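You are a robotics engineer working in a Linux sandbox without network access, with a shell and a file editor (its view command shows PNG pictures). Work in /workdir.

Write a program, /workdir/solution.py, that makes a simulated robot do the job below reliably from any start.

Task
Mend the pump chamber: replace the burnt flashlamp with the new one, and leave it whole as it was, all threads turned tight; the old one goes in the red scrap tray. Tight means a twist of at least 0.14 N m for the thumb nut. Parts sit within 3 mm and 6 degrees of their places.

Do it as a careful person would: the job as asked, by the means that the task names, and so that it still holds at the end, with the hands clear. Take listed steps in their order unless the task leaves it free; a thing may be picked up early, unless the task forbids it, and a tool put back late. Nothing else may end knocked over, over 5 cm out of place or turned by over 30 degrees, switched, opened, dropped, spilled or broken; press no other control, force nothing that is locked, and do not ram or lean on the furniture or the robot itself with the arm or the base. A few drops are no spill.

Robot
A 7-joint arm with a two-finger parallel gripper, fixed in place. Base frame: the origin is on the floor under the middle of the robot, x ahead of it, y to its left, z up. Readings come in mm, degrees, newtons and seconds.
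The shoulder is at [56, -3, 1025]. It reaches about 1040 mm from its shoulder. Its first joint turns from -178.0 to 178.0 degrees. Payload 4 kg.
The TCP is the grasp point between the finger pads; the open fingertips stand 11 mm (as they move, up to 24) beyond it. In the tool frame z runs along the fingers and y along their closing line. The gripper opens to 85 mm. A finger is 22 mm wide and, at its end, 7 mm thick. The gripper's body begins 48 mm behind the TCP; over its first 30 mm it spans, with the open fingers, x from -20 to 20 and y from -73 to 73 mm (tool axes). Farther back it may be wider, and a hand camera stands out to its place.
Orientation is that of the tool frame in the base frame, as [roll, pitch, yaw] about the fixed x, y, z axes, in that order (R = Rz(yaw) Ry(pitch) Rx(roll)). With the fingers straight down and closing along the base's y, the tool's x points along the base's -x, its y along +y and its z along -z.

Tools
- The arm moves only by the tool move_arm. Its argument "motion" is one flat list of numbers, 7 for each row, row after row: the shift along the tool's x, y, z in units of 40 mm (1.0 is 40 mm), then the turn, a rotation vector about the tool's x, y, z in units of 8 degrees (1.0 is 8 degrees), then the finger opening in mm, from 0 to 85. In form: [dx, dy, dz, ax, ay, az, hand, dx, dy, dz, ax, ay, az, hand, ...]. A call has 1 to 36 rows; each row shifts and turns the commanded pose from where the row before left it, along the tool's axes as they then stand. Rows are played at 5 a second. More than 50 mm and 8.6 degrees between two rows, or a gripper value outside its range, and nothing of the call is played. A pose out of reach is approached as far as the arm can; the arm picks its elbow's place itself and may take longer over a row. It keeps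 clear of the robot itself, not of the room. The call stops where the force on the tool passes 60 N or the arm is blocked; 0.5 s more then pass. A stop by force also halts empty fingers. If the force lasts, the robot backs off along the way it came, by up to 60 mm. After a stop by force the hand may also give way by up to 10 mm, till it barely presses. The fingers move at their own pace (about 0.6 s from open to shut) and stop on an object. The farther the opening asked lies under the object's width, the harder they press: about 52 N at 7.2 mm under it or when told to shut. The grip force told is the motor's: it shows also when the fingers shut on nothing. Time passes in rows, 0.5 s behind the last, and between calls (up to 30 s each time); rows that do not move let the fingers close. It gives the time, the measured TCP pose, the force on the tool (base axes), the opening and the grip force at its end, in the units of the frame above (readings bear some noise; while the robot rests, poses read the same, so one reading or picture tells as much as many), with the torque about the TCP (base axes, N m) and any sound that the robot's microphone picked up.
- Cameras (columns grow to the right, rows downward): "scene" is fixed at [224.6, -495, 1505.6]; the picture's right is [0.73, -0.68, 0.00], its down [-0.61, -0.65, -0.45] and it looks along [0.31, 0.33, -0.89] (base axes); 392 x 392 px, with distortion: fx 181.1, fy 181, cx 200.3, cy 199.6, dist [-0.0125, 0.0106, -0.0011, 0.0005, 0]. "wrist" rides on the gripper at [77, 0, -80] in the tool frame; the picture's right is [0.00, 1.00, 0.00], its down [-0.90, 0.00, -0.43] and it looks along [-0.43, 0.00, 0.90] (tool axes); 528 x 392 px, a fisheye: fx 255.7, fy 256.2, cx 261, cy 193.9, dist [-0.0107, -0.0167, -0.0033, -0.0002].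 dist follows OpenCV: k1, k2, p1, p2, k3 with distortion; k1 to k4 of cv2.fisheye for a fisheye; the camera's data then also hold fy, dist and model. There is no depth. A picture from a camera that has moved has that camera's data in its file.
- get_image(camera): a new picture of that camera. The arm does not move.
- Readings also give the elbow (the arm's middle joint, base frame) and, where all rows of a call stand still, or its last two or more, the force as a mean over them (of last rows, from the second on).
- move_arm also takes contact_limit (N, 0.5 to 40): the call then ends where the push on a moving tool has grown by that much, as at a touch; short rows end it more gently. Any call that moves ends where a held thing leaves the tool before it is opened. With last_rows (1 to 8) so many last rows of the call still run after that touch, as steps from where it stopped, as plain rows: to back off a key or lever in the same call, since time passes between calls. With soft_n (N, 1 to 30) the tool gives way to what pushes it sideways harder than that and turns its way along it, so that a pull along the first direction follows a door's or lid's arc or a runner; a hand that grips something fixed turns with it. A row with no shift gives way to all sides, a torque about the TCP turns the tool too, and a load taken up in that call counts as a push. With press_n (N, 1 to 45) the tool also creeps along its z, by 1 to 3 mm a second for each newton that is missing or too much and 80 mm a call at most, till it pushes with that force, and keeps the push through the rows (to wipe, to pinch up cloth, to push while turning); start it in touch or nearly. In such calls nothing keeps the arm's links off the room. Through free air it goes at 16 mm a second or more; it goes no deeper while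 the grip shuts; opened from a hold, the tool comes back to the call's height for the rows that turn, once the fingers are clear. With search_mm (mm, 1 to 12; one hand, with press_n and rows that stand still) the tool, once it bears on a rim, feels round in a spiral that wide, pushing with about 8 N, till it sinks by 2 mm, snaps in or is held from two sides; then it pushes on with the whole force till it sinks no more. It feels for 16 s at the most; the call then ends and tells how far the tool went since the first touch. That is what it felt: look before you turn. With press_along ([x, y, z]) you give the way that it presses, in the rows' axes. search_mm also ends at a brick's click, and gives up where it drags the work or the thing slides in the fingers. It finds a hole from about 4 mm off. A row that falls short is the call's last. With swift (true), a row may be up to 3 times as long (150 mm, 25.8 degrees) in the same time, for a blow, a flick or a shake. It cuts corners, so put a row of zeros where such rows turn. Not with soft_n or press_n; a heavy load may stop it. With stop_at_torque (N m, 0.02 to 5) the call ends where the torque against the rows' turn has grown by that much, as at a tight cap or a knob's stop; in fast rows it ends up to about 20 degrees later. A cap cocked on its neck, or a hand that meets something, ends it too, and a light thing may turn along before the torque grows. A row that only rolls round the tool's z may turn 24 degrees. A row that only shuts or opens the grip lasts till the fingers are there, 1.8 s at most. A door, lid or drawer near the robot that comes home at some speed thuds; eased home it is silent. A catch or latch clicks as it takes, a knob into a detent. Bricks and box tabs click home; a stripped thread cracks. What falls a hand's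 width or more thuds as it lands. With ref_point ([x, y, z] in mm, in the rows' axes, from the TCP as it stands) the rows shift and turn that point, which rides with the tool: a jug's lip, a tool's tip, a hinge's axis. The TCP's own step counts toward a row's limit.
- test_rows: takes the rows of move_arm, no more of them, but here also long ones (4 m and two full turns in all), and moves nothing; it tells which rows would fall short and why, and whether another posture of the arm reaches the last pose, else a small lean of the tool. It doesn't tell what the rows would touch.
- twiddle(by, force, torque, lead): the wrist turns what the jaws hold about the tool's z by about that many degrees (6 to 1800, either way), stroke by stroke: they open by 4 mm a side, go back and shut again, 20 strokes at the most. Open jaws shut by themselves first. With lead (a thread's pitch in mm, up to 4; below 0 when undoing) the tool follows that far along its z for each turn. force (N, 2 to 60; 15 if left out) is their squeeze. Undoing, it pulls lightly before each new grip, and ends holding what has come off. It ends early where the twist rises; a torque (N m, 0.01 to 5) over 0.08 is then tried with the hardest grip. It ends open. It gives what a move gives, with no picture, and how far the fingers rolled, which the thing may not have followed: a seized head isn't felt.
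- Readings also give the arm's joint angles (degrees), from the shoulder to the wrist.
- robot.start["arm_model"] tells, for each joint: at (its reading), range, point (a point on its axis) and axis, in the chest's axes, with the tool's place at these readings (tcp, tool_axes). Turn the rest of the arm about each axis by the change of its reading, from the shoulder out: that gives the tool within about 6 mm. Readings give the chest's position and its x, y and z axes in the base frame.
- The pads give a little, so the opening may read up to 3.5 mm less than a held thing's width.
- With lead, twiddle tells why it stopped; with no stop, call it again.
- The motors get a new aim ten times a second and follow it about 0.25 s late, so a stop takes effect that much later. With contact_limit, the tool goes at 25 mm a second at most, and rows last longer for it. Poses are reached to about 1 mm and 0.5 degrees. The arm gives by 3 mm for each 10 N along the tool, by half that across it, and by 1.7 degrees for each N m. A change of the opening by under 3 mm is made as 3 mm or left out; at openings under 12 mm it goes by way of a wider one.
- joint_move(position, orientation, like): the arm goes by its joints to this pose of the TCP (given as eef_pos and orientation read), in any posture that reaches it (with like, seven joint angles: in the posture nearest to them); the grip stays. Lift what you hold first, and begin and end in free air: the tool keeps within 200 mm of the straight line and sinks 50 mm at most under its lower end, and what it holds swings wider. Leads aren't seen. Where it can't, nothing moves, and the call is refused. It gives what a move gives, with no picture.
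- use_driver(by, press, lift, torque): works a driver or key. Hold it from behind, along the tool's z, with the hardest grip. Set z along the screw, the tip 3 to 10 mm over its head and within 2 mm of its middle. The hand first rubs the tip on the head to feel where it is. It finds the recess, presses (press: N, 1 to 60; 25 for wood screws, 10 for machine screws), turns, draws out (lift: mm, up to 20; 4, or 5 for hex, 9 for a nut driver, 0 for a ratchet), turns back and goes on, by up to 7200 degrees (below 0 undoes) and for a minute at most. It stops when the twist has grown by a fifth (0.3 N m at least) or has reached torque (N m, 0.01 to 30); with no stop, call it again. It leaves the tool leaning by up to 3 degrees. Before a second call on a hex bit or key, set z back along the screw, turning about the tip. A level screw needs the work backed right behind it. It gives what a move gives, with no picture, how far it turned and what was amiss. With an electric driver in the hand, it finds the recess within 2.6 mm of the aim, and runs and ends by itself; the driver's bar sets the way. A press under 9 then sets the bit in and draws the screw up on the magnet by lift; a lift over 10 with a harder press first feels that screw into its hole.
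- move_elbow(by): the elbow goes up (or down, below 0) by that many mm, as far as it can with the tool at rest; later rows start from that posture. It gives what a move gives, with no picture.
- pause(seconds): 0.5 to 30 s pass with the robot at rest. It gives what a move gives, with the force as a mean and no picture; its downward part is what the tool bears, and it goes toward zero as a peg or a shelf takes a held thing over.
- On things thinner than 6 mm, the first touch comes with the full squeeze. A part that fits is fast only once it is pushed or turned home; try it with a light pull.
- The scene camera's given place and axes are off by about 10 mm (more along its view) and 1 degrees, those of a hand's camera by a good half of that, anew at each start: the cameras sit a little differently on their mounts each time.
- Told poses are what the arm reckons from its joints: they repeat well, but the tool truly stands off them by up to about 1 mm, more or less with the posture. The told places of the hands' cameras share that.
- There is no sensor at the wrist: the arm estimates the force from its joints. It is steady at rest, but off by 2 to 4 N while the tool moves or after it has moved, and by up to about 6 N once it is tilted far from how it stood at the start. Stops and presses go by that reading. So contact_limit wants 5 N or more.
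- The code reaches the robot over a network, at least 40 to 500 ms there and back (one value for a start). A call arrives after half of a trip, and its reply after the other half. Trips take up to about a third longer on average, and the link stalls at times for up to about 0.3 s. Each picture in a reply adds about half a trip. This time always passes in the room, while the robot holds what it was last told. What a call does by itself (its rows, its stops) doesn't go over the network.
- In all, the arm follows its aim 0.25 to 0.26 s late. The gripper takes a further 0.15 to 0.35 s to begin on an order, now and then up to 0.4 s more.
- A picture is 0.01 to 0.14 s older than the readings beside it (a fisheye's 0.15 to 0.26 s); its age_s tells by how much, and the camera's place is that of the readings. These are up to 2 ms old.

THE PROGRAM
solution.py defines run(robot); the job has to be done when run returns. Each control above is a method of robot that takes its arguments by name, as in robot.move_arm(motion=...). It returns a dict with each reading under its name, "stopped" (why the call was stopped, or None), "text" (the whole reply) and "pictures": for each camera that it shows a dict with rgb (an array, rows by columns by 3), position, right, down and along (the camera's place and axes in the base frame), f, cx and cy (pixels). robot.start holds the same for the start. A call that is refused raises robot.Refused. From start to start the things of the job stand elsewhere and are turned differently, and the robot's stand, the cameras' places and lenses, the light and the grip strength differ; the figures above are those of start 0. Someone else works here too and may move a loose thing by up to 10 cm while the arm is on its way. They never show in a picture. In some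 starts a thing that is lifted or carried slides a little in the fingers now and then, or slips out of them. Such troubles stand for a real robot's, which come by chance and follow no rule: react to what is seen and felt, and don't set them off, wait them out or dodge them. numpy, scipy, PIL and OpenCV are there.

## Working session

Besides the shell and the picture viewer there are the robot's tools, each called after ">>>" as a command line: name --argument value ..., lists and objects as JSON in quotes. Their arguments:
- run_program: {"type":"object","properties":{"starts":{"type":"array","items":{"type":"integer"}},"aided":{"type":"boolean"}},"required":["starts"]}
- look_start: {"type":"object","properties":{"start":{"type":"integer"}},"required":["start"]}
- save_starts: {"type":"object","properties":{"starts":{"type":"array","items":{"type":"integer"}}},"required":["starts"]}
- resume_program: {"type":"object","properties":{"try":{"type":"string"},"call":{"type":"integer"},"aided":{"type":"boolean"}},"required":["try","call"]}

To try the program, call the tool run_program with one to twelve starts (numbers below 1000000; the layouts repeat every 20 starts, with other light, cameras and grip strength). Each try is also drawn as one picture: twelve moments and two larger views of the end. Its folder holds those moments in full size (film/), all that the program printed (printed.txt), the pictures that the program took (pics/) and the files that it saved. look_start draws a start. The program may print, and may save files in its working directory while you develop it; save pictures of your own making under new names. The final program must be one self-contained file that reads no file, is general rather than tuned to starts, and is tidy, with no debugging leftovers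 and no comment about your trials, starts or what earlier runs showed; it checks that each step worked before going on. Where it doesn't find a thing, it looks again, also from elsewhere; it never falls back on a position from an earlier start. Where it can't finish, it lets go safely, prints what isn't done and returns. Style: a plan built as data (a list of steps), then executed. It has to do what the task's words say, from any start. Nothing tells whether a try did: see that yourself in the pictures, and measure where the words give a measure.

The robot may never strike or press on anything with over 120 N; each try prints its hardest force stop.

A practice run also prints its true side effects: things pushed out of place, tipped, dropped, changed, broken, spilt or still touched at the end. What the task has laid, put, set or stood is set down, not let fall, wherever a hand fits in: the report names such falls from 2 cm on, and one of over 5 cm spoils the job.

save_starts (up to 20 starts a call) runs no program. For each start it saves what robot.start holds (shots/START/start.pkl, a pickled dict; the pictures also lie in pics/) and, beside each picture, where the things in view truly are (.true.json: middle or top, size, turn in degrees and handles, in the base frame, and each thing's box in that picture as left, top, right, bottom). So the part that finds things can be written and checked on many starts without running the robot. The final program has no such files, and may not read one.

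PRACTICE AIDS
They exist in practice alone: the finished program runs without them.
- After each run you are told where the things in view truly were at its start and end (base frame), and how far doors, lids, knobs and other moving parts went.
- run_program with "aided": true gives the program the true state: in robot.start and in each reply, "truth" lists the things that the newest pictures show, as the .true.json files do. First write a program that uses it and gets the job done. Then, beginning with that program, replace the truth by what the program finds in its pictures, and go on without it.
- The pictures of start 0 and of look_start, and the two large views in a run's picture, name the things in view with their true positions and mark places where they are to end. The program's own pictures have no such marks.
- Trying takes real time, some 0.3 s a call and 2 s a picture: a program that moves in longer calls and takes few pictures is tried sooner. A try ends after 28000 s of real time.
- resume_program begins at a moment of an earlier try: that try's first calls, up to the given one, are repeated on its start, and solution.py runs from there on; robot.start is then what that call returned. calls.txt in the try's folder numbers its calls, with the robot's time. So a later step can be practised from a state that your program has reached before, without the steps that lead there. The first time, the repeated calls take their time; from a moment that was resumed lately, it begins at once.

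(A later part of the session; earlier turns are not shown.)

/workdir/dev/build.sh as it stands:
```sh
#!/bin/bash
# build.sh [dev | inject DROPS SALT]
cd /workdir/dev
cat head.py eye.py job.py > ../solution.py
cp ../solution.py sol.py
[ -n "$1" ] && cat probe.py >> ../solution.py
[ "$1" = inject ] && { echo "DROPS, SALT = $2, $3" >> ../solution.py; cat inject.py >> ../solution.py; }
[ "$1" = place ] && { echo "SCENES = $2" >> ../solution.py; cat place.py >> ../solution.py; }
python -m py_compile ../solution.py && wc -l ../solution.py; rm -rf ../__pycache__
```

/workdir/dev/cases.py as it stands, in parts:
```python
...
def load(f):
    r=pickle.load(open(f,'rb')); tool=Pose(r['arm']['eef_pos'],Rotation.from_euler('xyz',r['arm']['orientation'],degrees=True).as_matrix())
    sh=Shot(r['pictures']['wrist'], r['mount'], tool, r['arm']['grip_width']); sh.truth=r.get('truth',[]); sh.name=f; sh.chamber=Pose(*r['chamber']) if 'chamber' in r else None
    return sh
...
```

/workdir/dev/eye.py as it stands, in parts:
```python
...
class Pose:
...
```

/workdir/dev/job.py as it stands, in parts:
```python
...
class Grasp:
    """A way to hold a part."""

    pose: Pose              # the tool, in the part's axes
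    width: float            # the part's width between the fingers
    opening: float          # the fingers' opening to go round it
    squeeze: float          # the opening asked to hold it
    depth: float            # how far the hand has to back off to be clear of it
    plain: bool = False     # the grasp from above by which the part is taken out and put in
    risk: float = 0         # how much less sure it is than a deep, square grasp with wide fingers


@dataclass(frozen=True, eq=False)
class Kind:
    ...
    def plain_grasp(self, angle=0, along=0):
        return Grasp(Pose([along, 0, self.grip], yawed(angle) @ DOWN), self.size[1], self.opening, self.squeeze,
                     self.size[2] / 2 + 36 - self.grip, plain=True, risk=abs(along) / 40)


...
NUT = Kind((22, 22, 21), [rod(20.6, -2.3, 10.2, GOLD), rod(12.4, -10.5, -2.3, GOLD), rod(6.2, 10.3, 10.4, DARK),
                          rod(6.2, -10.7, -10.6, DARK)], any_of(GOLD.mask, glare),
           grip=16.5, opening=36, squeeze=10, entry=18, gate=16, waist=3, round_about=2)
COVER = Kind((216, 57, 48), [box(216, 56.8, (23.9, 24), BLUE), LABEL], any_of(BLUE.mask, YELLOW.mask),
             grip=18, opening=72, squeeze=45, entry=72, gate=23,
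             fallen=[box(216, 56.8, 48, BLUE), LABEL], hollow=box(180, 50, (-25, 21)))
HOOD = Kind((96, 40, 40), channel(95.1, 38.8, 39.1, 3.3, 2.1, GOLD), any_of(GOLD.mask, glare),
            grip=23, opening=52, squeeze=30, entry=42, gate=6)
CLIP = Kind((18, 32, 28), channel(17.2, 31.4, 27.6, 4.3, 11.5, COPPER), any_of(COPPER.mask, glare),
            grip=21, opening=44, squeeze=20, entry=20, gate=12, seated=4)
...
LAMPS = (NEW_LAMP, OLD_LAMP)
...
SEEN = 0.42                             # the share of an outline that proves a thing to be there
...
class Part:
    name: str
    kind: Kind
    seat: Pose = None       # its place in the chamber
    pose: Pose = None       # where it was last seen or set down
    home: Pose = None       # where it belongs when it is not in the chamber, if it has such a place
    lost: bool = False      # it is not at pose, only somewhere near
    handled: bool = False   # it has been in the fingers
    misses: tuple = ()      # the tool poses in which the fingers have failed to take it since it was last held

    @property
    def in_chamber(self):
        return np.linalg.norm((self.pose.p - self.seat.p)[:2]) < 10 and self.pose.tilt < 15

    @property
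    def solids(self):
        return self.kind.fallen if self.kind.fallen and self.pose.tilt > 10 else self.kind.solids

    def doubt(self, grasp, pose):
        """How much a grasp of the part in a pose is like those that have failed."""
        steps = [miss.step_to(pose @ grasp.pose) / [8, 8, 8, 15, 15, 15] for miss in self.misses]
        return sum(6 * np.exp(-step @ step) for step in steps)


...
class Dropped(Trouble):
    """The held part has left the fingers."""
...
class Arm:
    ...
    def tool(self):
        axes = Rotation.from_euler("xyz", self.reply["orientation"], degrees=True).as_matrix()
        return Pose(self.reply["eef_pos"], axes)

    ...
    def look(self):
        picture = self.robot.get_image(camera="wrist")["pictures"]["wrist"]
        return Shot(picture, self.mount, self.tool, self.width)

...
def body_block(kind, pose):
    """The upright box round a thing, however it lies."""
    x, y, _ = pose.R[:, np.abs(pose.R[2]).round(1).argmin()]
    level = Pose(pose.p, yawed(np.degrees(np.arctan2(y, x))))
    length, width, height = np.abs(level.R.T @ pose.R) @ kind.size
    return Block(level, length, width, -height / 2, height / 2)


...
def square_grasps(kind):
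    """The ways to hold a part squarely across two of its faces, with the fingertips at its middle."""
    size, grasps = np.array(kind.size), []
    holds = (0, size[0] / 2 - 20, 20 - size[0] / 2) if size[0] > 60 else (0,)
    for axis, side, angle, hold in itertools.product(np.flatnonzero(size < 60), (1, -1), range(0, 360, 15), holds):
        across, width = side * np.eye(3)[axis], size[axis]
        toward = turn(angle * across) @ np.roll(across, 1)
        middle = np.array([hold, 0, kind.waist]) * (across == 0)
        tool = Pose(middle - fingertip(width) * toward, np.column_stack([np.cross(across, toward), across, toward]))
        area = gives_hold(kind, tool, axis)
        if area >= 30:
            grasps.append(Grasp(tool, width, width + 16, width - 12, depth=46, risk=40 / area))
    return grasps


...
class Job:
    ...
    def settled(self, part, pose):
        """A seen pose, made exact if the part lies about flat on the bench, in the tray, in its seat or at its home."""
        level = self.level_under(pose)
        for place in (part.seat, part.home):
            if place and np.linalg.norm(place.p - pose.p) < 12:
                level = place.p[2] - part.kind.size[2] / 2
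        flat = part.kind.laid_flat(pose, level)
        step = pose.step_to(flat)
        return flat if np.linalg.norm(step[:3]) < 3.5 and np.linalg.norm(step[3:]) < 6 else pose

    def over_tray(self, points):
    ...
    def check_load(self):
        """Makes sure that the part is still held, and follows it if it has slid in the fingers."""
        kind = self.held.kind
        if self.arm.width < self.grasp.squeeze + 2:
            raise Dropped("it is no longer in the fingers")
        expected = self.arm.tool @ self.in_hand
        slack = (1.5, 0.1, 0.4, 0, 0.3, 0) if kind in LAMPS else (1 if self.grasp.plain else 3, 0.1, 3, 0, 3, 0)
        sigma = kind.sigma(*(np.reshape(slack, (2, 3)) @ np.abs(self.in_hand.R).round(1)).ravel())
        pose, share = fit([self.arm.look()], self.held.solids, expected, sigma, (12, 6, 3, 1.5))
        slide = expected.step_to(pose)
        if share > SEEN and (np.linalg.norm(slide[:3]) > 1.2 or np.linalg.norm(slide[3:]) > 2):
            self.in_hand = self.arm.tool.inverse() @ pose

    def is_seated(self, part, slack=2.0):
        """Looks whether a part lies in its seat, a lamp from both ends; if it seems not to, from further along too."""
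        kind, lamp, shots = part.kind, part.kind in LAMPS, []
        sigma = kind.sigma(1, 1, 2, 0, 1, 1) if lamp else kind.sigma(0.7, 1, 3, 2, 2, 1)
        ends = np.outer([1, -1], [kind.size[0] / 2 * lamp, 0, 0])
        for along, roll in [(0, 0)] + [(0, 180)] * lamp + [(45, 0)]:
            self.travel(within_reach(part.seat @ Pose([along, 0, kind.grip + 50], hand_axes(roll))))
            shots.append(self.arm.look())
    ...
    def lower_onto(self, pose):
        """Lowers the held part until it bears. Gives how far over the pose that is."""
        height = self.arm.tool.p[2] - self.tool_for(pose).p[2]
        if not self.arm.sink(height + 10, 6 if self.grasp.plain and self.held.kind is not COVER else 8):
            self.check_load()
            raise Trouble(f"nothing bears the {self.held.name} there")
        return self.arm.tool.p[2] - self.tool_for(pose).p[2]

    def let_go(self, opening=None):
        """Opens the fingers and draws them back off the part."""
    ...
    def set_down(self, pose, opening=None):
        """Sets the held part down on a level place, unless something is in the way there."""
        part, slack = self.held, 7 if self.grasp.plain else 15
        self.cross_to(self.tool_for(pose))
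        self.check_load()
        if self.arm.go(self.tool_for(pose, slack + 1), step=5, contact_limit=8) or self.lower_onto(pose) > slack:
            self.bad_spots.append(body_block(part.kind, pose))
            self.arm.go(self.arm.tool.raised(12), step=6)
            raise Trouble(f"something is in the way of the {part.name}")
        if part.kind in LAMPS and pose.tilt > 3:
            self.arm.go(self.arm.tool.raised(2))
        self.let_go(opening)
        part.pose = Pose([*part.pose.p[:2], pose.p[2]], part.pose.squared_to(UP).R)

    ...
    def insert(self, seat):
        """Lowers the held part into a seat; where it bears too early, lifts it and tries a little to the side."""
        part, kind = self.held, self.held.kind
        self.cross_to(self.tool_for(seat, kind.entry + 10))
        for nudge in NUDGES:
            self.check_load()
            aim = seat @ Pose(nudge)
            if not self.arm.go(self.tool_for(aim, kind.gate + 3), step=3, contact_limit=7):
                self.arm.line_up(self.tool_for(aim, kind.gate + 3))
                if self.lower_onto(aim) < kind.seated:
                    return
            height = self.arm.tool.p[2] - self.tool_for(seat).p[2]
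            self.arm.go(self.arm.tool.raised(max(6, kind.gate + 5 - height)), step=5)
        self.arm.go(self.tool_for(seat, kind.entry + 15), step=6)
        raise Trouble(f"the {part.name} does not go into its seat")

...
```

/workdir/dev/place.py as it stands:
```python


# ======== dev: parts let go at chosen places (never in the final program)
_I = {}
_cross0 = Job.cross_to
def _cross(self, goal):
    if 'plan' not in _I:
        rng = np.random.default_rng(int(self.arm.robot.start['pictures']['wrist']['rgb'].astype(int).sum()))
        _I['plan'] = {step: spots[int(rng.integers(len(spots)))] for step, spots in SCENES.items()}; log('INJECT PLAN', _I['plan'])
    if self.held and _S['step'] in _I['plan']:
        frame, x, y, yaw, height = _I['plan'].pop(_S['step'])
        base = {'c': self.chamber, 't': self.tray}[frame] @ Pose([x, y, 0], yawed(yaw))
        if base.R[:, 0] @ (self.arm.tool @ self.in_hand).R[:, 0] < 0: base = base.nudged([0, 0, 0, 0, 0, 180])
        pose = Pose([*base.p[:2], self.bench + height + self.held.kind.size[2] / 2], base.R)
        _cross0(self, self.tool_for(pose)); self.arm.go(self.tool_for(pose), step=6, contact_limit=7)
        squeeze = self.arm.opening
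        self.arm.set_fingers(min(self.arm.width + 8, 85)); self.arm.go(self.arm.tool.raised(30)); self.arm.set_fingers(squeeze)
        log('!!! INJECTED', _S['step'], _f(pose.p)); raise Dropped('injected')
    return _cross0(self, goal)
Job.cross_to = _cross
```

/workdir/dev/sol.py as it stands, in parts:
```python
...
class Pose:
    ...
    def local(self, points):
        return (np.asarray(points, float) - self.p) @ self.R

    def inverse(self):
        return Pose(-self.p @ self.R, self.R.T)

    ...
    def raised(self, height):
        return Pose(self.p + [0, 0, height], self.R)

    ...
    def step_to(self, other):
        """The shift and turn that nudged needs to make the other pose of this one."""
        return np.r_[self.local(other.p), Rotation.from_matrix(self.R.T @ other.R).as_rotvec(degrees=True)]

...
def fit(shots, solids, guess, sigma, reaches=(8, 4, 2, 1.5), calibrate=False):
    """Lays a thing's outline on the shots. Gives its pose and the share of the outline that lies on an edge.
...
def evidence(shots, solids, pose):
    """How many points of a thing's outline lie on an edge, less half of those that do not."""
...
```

View /workdir/m.png

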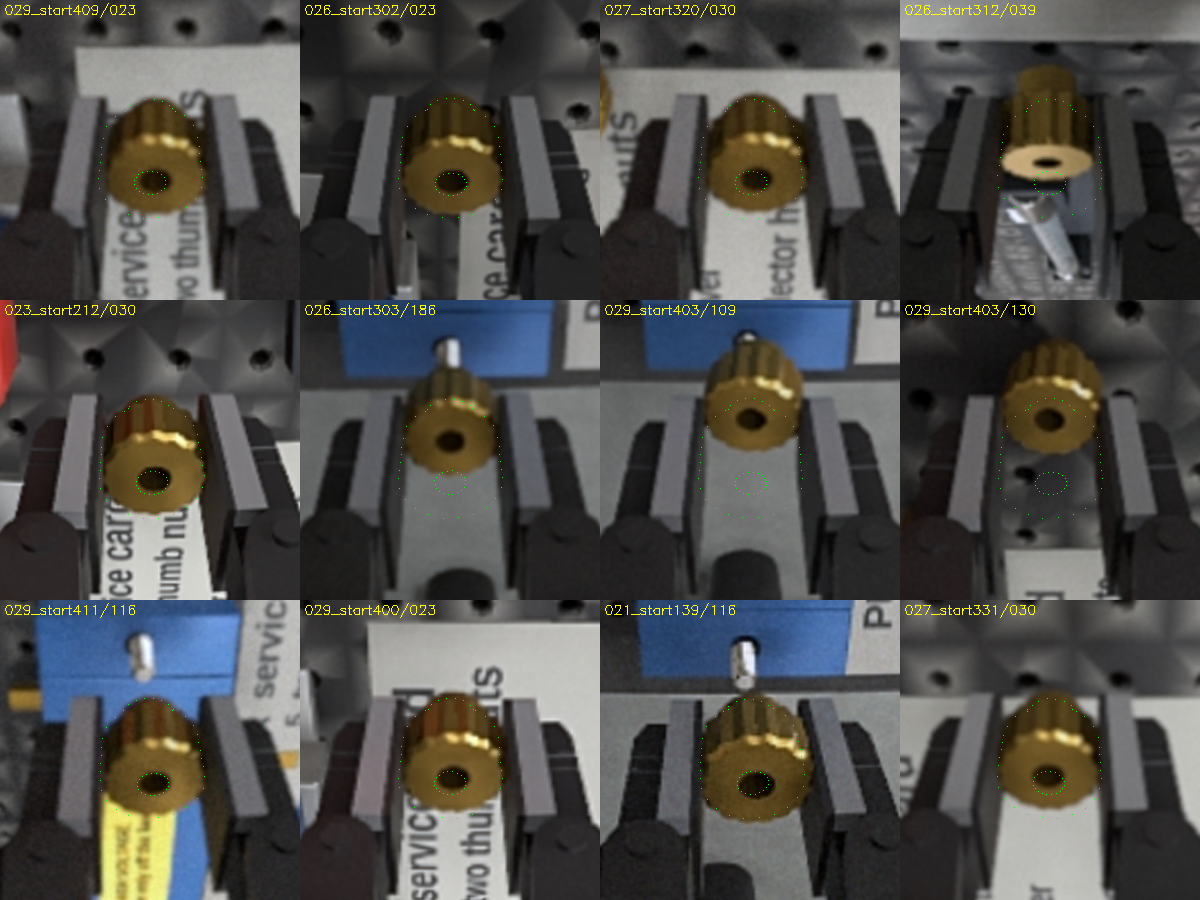

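```bash
cd /workdir && awk '/pic 186_/{f=1} f' runs/026_start303/log.txt | cut -c1-170 | head -24; cat > dev/g3.py <<'E'
import sys; sys.path.insert(0,'/workdir/dev')
from cases import *
import collections,time
K={'nut':NUT,'cover':COVER,'hood':HOOD,'clip':CLIP}
TN={'nut':'nut','cover':'cover','hood':'hood','clip':'clip'}
out=[]
for f in sorted(glob.glob('/workdir/runs/02[1369]_*/*check_load.pkl')+glob.glob('/workdir/runs/02[78]_*/*check_load.pkl')+glob.glob('/workdir/runs/019_*/*check_load.pkl')):
    b=f.split('/')[-1]
    k=[k for k in K if k in b.split('_')[2]]
    if not k or 'fetch-set' in b: continue
    k=k[0]; kind=K[k]; sh=load(f)
    exp=sh.tool@kind.plain_grasp().pose.inverse()
    t=[exp.local(x['centre']) for x in sh.truth if TN[k] in x['name'] and 'centre' in x and np.linalg.norm(exp.p-x['centre'])<30]
    if not t: continue
    sigma=kind.sigma(1,0.1,3,0,3,0)
    p0,s0=fit([sh],kind.solids,exp,sigma,(12,6,3,1.5)); e0=evidence([sh],kind.solids,p0)
    alts=[]
    for d in (6,12,18):
        p,s=fit([sh],kind.solids,exp.raised(-d),kind.sigma(4,0.3,4,0,5,0),(12,6,3,1.5)); alts.append((evidence([sh],kind.solids,p),s,exp.step_to(p)))
    e,s,st=max(alts,key=lambda a:a[0])
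    out.append((k,f[14:],t[0],s0,e0,exp.step_to(p0),s,e,st))
pickle.dump(out,open('/workdir/dev/g3.pkl','wb'))
print(len(out))
for k,f,t,s0,e0,st0,s,e,st in out:
    if abs(t[2])>6 or (s0<0.42) : print(k,f[:18],'true',t.round(0),'| %.2f %4.0f'%(s0,e0),st0[[0,2,4]].round(1),'| %.2f %4.0f'%(s,e),st[[0,2,4]].round(1))
E
python dev/g3.py | cut -c1-170
```

```text
  pic 186_put_on-leftnut_put_on-insert-check_load
        truth ('thumb nut', (509.0, -11.0, 1004.0), 75.0, 1)
  fit put_on.insert.check_load.fit share 0.19 step [-0.4 0.0 -5.3 -0.0 -0.7 0.0] at [509.6 -11.1 1012.2] yaw 90.0 
    put_on.insert.go 1628.5 [509.9 -11.0 1026.4] [179.8 -0.1 -90.5] F [1 -0 2] w 21.3 44.7  
    put_on.insert.line_up.go 1629.7 [509.6 -11.5 1026.5] [-179.7 0.0 -90.0] F [0 1 -0] w 21.3 44.4  
    put_on.insert.lower_onto.sink 1631.8 [510.1 -11.2 1020.3] [-179.7 0.0 -90.0] F [-1 1 2] w 21.3 44.8 stopped in row 6: the force on the tool changed by as much as was 
  TOUCH put_on-leftnut h 12.8 off aim [0.6 -0.4] off seat [0.6 -0.4]
    put_on.insert.go 1633.3 [509.8 -12.1 1028.7] [-179.7 -0.1 -90.0] F [-1 1 -2] w 21.3 44.7  
  pic 187_put_on-leftnut_put_on-insert-check_load
        truth ('thumb nut', (510.0, -12.0, 999.0), 75.0, 0)
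  fit put_on.insert.check_load.fit share 0.22 step [-0.4 0.0 -5.1 -0.0 -0.8 0.0] at [509.9 -11.9 1006.7] yaw 90.0 
    put_on.insert.go 1635.2 [509.9 -12.1 1026.1] [-179.7 -0.1 -90.0] F [-0 0 -2] w 21.3 44.9  
    put_on.insert.line_up.go 1636.5 [509.9 -12.0 1026.4] [179.9 -0.1 -90.0] F [1 0 -1] w 21.3 45.0  
    put_on.insert.lower_onto.sink 1638.6 [510.2 -11.3 1020.6] [179.9 -0.1 -90.0] F [1 -1 1] w 21.3 44.7 stopped in row 6: the force on the tool changed by as much as was 
  TOUCH put_on-leftnut h 13.1 off aim [0.4 -0.4] off seat [0.4 -0.4]
    put_on.insert.go 1640.2 [509.4 -11.1 1028.5] [179.9 -0.1 -90.0] F [1 0 -2] w 21.3 44.5  
  pic 188_put_on-leftnut_put_on-insert-check_load
        truth ('thumb nut', (509.0, -11.0, 999.0), 75.0, 0)
  fit put_on.insert.check_load.fit share 0.19 step [-0.4 0.0 -5.2 -0.0 -0.7 0.0] at [509.4 -11.0 1006.3] yaw 90.0 
    put_on.insert.go 1642.2 [509.4 -11.5 1026.6] [179.9 0.0 -90.0] F [1 1 -1] w 21.3 44.7  
    put_on.insert.lower_onto.sink 1644.3 [510.2 -11.4 1020.5] [179.9 -0.1 -90.0] F [-0 0 0] w 21.3 44.7 stopped in row 6: the force on the tool changed by as much as was 
  TOUCH put_on-leftnut h 13.0 off aim [0.3 -0.8] off seat [0.3 -0.4]
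    put_on.insert.go 1645.8 [510.1 -12.3 1028.8] [179.8 0.0 -90.0] F [-0 -0 -1] w 21.3 45.1  
  pic 189_put_on-leftnut_put_on-insert-check_load
552
nut 021_start138/023_t true [ 0.  0. -1.] | 0.28   10 [ 0.1 -0.9  1.4] | 0.73   42 [ 1.4 -2.5  2.4]
nut 021_start138/030_t true [ 0.  0. -1.] | 0.13    0 [-0.2  0.7  0.6] | 0.61   25 [ 1.2 -1.3  2.6]
cover 021_start138/037_t true [-0.  0. -8.] | 1.00  189 [ 0.6 -7.  -0.4] | 1.00  201 [ 0.6 -7.1 -0.3]
clip 021_start138/088_p true [-0.  0. -0.] | 0.21   -1 [ 0.7 -1.   1.2] | 0.94   80 [ 0.1 -0.2  0.9]
nut 021_start139/023_t true [ 0. -0. -0.] | 0.32   14 [-0.6  0.9  2. ] | 0.68   32 [-0.4  0.5  3. ]
nut 021_start139/119_p true [-6.  1.  4.] | 0.10   -6 [-0.5  1.6 -0.2] | 0.84   42 [-5.4  6.6  1. ]
nut 021_start139/126_p true [ 0.  0. -2.] | 0.31    7 [-1.1  0.7  0.5] | 0.62   25 [-0.6 -0.1  1.6]
nut 023_start212/125_p true [ 1. -0.  1.] | 0.41   11 [-0.7  1.3  1.3] | 0.48   14 [-0.3  0.8  1.8]
nut 026_start300/032_t true [-1.  0.  0.] | 0.42   14 [0.4 0.2 1.6] | 0.67   35 [0.4 0.1 1.9]
nut 026_start303/186_p true [  0.   1. -14.] | 0.19   -9 [-0.4 -5.  -0.7] | 0.90   48 [  0.1 -14.1   2.8]
nut 026_start303/187_p true [  0.  -0. -13.] | 0.22  -12 [-0.3 -4.9 -0.8] | 0.86   46 [  0.4 -14.3   2. ]
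nut 026_start303/188_p true [  0.   0. -13.] | 0.19  -12 [-0.4 -5.  -0.7] | 0.82   41 [  0.3 -14.5   2.3]
nut 026_start303/189_p true [  0.  -0. -13.] | 0.13  -12 [-0.5 -4.4 -0.6] | 0.76   42 [  0.9 -14.6   2.1]
nut 026_start303/190_p true [  1.  -0. -14.] | 0.19  -14 [-0.3 -5.  -0.7] | 0.81   43 [  0.8 -14.8   2. ]
nut 026_start303/191_p true [  1.   0. -14.] | 0.19  -14 [-0.5 -5.4 -0.8] | 0.81   46 [  0.2 -14.9   2.6]
nut 026_start303/192_p true [  1.  -0. -14.] | 0.19  -14 [-0.4 -4.9 -0.6] | 0.80   43 [  1.3 -15.6   1.8]
nut 026_start303/193_p true [  1.  -0. -15.] | 0.16  -14 [-0.4 -5.4 -0.8] | 0.81   44 [  0.6 -15.4   2.4]
nut 026_start303/194_p true [  0.   0. -15.] | 0.15  -16 [-0.5 -5.4 -0.8] | 0.78   42 [  0.5 -15.2   2.9]
nut 026_start303/195_p true [  1.   0. -16.] | 0.19  -10 [-0.4 -6.  -0.9] | 0.80   43 [  0.4 -15.7   2.3]
nut 026_start303/196_p true [  1.   0. -15.] | 0.19  -10 [-0.6 -6.2 -0.9] | 0.76   43 [  0.4 -15.9   2.3]
nut 026_start303/197_p true [  1.   0. -16.] | 0.10  -14 [-0.5 -5.3 -0.7] | 0.81   42 [  1.4 -16.3   2.9]
nut 026_start303/198_p true [  1.   0. -16.] | 0.19  -10 [-0.6 -5.9 -1. ] | 0.76   41 [  1.1 -16.7   3.1]
nut 026_start303/199_p true [  1.   0. -16.] | 0.19  -15 [-0.5 -6.5 -1. ] | 0.81   44 [  0.6 -16.6   2.1]
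nut 026_start303/200_p true [  1.   0. -16.] | 0.16  -10 [-0.5 -6.  -0.9] | 0.79   42 [  0.7 -16.2   2.6]
nut 026_start303/201_p true [  0.  -0. -15.] | 0.17  -14 [-0.5 -5.6 -1.2] | 0.75   40 [  0.9 -16.1   3.3]
hood 026_start315/065_t true [ -1.   0. -11.] | 0.86  180 [ -0.1 -10.4   0. ] | 0.86  180 [ -0.1 -10.4   0. ]
hood 027_start302/143_p true [ 1.  0. -7.] | 0.73  144 [-0.6 -6.1  0.5] | 0.77  142 [-0.6 -6.2  0.5]
nut 027_start320/030_t true [ 0.  0. -2.] | 0.14  -10 [-0.3 -1.2  1.5] | 0.65   36 [ 1.5 -3.5  3.3]
clip 027_start320/182_p true [ 1.  0. -1.] | 0.38   18 [ 2.  -1.4  1.5] | 0.87   66 [ 1.2 -0.3  0.8]
clip 027_start320/184_p true [ 1.  0. -0.] | 0.34   11 [ 2.  -0.7  1.8] | 0.93   77 [ 1.4 -0.   1. ]
clip 027_start320/191_p true [ 0. -0. -1.] | 0.41   23 [ 1.1 -1.1  1. ] | 0.96   82 [ 0.5 -0.4 -0.1]
nut 027_start320/212_p true [ 1. -1. -2.] | 0.26    6 [ 0.1  0.3 -1. ] | 0.66   34 [ 2.7 -2.5 -1.8]
nut 027_start320/219_p true [ 0. -0. -0.] | 0.17   -6 [-0.3  0.7  1.4] | 0.50   12 [ 1.7 -1.9  2.7]
nut 028_start330/039_t true [-1.  0. -1.] | 0.40   12 [-0.4 -0.2  1.3] | 0.63   28 [ 1.5 -2.6  3.5]
nut 029_start401/023_t true [ 1. -1.  0.] | 0.35   20 [-0.3  0.7  1.6] | 0.61   38 [0.1 0.2 2.4]
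nut 029_start403/109_p true [ -8.   2. -14.] | 0.00  -26 [0. 0. 0.] | 0.77   32 [ -5.6 -15.6   7.6]
nut 029_start403/110_p true [ -8.   1. -14.] | 0.00  -28 [-0.1 -0.2  0. ] | 0.82   36 [ -5.9 -15.7   6.9]
nut 029_start403/111_p true [ -7.   2. -14.] | 0.10  -14 [ -1.6 -10.8  -1.6] | 0.79   36 [ -5.8 -15.5   6.9]
nut 029_start403/112_p true [ -7.   2. -14.] | 0.00  -28 [-0.1 -0.   0. ] | 0.75   36 [ -4.7 -16.9   6.2]
nut 029_start403/113_p true [ -7.   2. -14.] | 0.18  -12 [ -1.6 -11.   -1.7] | 0.77   35 [ -5.9 -15.2   7.5]
nut 029_start403/114_p true [ -7.   1. -14.] | 0.22  -10 [ -1.7 -10.9  -1.5] | 0.76   36 [ -5.8 -15.6   6.6]
nut 029_start403/115_p true [ -7.   1. -14.] | 0.20  -12 [ -1.7 -11.1  -1.7] | 0.75   36 [ -5.  -16.5   6.8]
nut 029_start403/116_p true [ -7.   1. -14.] | 0.20  -12 [ -1.6 -11.   -1.7] | 0.81   38 [ -5.2 -15.9   5.5]
nut 029_start403/117_p true [ -7.   2. -14.] | 0.00  -28 [ 0.   0.1 -0. ] | 0.75   35 [ -4.8 -16.4   6.3]
nut 029_start403/118_p true [ -8.   2. -14.] | 0.19  -12 [ -1.8 -10.8  -1.6] | 0.81   41 [ -5.2 -16.1   6.2]
nut 029_start403/119_p true [ -6.   2. -14.] | 0.20   -8 [ -1.7 -10.9  -1.7] | 0.75   36 [ -4.9 -16.4   5.8]
nut 029_start403/120_p true [ -7.   1. -14.] | 0.21   -7 [ -1.6 -10.3  -1.4] | 0.72   34 [ -5.4 -14.9   6.2]
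nut 029_start403/121_p true [ -7.   2. -14.] | 0.20  -10 [ -1.6 -10.7  -1.6] | 0.76   36 [ -4.5 -16.5   6. ]
nut 029_start403/122_p true [ -7.   2. -14.] | 0.21   -7 [ -1.7 -11.   -1.6] | 0.72   32 [ -5.1 -16.1   5.8]
nut 029_start403/123_p true [ -7.   1. -14.] | 0.21  -13 [ -1.7 -10.7  -1.5] | 0.78   35 [ -4.6 -16.7   5.8]
nut 029_start403/124_p true [ -7.   1. -14.] | 0.20  -13 [ -1.6 -10.9  -1.7] | 0.72   34 [ -4.7 -16.4   5.4]
nut 029_start403/125_p true [ -7.   1. -14.] | 0.00  -28 [-0.1 -0.6 -0. ] | 0.74   35 [ -4.3 -16.2   5.6]
nut 029_start403/126_p true [ -7.   2. -14.] | 0.20   -8 [ -1.7 -10.9  -1.6] | 0.76   34 [ -5.  -16.4   5.9]
nut 029_start403/127_p true [ -8.   1. -14.] | 0.00  -28 [0. 0. 0.] | 0.71   34 [ -5.5 -15.4   6.5]
nut 029_start403/128_p true [ -6.   2. -14.] | 0.19  -12 [ -1.6 -10.4  -1.5] | 0.74   35 [ -5.2 -15.9   6.9]
nut 029_start403/129_p true [ -7.   2. -14.] | 0.00  -28 [-0.1  0.   0. ] | 0.79   34 [ -5.1 -15.7   5.4]
nut 029_start403/130_p true [ -6.   1. -14.] | 0.15  -15 [-0.7 -4.5 -1. ] | 0.76   34 [ -5.4 -15.    4.4]
nut 029_start403/131_p true [ -7.   2. -14.] | 0.02  -22 [0.7 5.7 1.7] | 0.77   35 [ -4.8 -15.7   5.9]
nut 029_start403/132_p true [ -6.   2. -14.] | 0.03  -18 [-0.2 -1.  -0.1] | 0.63   28 [ -3.2 -17.2   2.7]
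nut 029_start403/133_p true [ -6.   2. -14.] | 0.04  -22 [-0.3 -2.5 -0.5] | 0.62   27 [ -2.5 -17.5   2. ]
nut 029_start403/134_p true [ -7.   1. -13.] | 0.21  -12 [-1.4 -9.7 -1.4] | 0.77   36 [ -5.  -14.5   5.9]
nut 029_start407/023_t true [-1. -0. -2.] | 0.34   14 [-0.1 -1.3  1.5] | 0.78   46 [ 1.  -2.8  2.9]
nut 029_start409/023_t true [ 2.  0. -2.] | 0.14   -7 [ 0.3 -1.1  0.7] | 0.77   44 [ 3.2 -4.5  1.5]
nut 029_start411/023_t true [-0. -0. -3.] | 0.40   20 [-0.4 -2.8  1.5] | 0.59   34 [ 0.9 -4.3  2.4]
```

```bash
cd /workdir && python - <<'E'
p='dev/job.py'; s=open(p).read()
def rep(a,b):
    global s
    assert s.count(a)==1,a
    s=s.replace(a,b)
rep('''    risk: float = 0         # how much less sure it is than a deep, square grasp with wide fingers
''','''    risk: float = 0         # how much less sure it is than a deep, square grasp with wide fingers
    slack: float = 7        # how much sooner than reckoned the part may come to bear when it is set down
''')
rep("depth=46, risk=40 / area))","depth=46, risk=40 / area, slack=15))")
rep('''        kind = self.held.kind
        if self.arm.width < self.grasp.squeeze + 2:
            raise Dropped("it is no longer in the fingers")
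        expected = self.arm.tool @ self.in_hand
        slack = (1.5, 0.1, 0.4, 0, 0.3, 0) if kind in LAMPS else (1 if self.grasp.plain else 3, 0.1, 3, 0, 3, 0)
        sigma = kind.sigma(*(np.reshape(slack, (2, 3)) @ np.abs(self.in_hand.R).round(1)).ravel())
        pose, share = fit([self.arm.look()], self.held.solids, expected, sigma, (12, 6, 3, 1.5))
        slide = expected.step_to(pose)
        if share > SEEN and (np.linalg.norm(slide[:3]) > 1.2 or np.linalg.norm(slide[3:]) > 2):
            self.in_hand = self.arm.tool.inverse() @ pose
''','''        if self.arm.width < self.grasp.squeeze + 2:
            raise Dropped("it is no longer in the fingers")
        kind, expected, shots = self.held.kind, self.arm.tool @ self.in_hand, [self.arm.look()]

        def seen(lower, *slack):
            sigma = kind.sigma(*(np.reshape(slack, (2, 3)) @ np.abs(self.in_hand.R).round(1)).ravel())
            return fit(shots, self.held.solids, expected.raised(-lower), sigma, (12, 6, 3, 1.5))

        slack = (1.5, 0.1, 0.4, 0, 0.3, 0) if kind in LAMPS else (1 if self.grasp.plain else 3, 0.1, 3, 0, 3, 0)
        pose, share = seen(0, *slack)
        slid = share > SEEN and not expected.is_near(pose, 1.2, 2)
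        if share <= SEEN and kind not in LAMPS:
            pose, share = max((seen(lower, 4, 0.3, 4, 0, 5, 0) for lower in (6, 12, 18)), key=lambda found: found[1])
            slid = share > 0.55 and not expected.is_near(pose, 6, 8)
        if slid:
            self.in_hand = self.arm.tool.inverse() @ pose
''')
rep('''        step = pose.step_to(flat)
        return flat if np.linalg.norm(step[:3]) < 3.5 and np.linalg.norm(step[3:]) < 6 else pose
''','''        return flat if pose.is_near(flat, 3.5, 6) else pose
''')
rep('''        part, slack = self.held, 7 if self.grasp.plain else 15
''','''        part, slack = self.held, self.grasp.slack
''')
rep('''            self.bad_spots.append(body_block(part.kind, pose))
''','''            self.bad_spots.append(body_block(part.kind, pose))
            self.grasp = replace(self.grasp, slack=19)      # or else it hangs lower in the fingers than it seems
''')
rep('''            self.check_load()
            aim = seat @ Pose(nudge)
''','''            self.check_load()
            if not self.in_hand.is_near(self.grasp.pose.inverse(), 8, 7):
                break
            aim = seat @ Pose(nudge)
''')
rep('''        """Lowers the held part into a seat; where it bears too early, lifts it and tries a little to the side."""
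''','''        """Lowers the held part into a seat; where it bears too early, lifts it and tries a little to the side.

        It gives up on a part that has slid far in the fingers.
        """
''')
open(p,'w').write(s)
p='dev/eye.py'; s=open(p).read()
rep('''    @property
    def yaw(self):''','''    def is_near(self, other, shift, angle):
        step = self.step_to(other)
        return np.linalg.norm(step[:3]) < shift and np.linalg.norm(step[3:]) < angle

    @property
    def yaw(self):''')
open(p,'w').write(s)
E
dev/build.sh dev; awk 'length>120' dev/job.py dev/eye.py; awk '/pic 130_/{f=1} f' runs/029_start403/log.txt | cut -c1-150 | head -12
```

```text
1785 ../solution.py
  pic 130_put_on-leftnut_put_on-set_aside-set_down-check_load
        truth ('thumb nut', (449.0, -326.0, 911.0), 74.0, 7)
  fit set_aside.set_down.check_load.fit share 0.13 step [-0.5 0.0 -3.4 -0.0 -0.7 -0.0] at [450.4 -320.8 921.0] yaw 89.9 
    put_on.set_aside.set_down.go 971.5 [450.2 -319.6 941.6] [-179.8 -0.2 -89.8] F [-4 1 15] w 21.6 42.0  
    put_on.set_aside.set_down.go 972.9 [451.5 -316.1 943.6] [179.8 0.7 -89.8] F [-1 2 -1] w 21.6 41.8  
    put_on.set_aside.set_down.go 974.2 [450.3 -319.7 954.3] [180.0 -0.1 -89.8] F [0 2 -1] w 21.6 42.2  
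!!! TROUBLE put_on-leftnut something is in the way of the left nut
    put_on.set_aside.set_down.cross_to 976.2 [425.4 -282.9 941.3] [-179.4 -0.5 -90.0] F [-0 -3 7] w 21.6 43.0  
    put_on.set_aside.set_down.cross_to 977.3 [425.7 -279.5 941.8] [179.8 0.1 -89.7] F [-1 -1 7] w 21.6 42.6  
  pic 131_put_on-leftnut_put_on-set_aside-set_down-check_load
        truth ('thumb nut', (424.0, -286.0, 911.0), 74.0, 8)
  fit set_aside.set_down.check_load.fit share 0.09 step [0.5 -0.0 4.1 0.0 0.9 0.0] at [425.9 -279.5 928.6] yaw 90.3 
```

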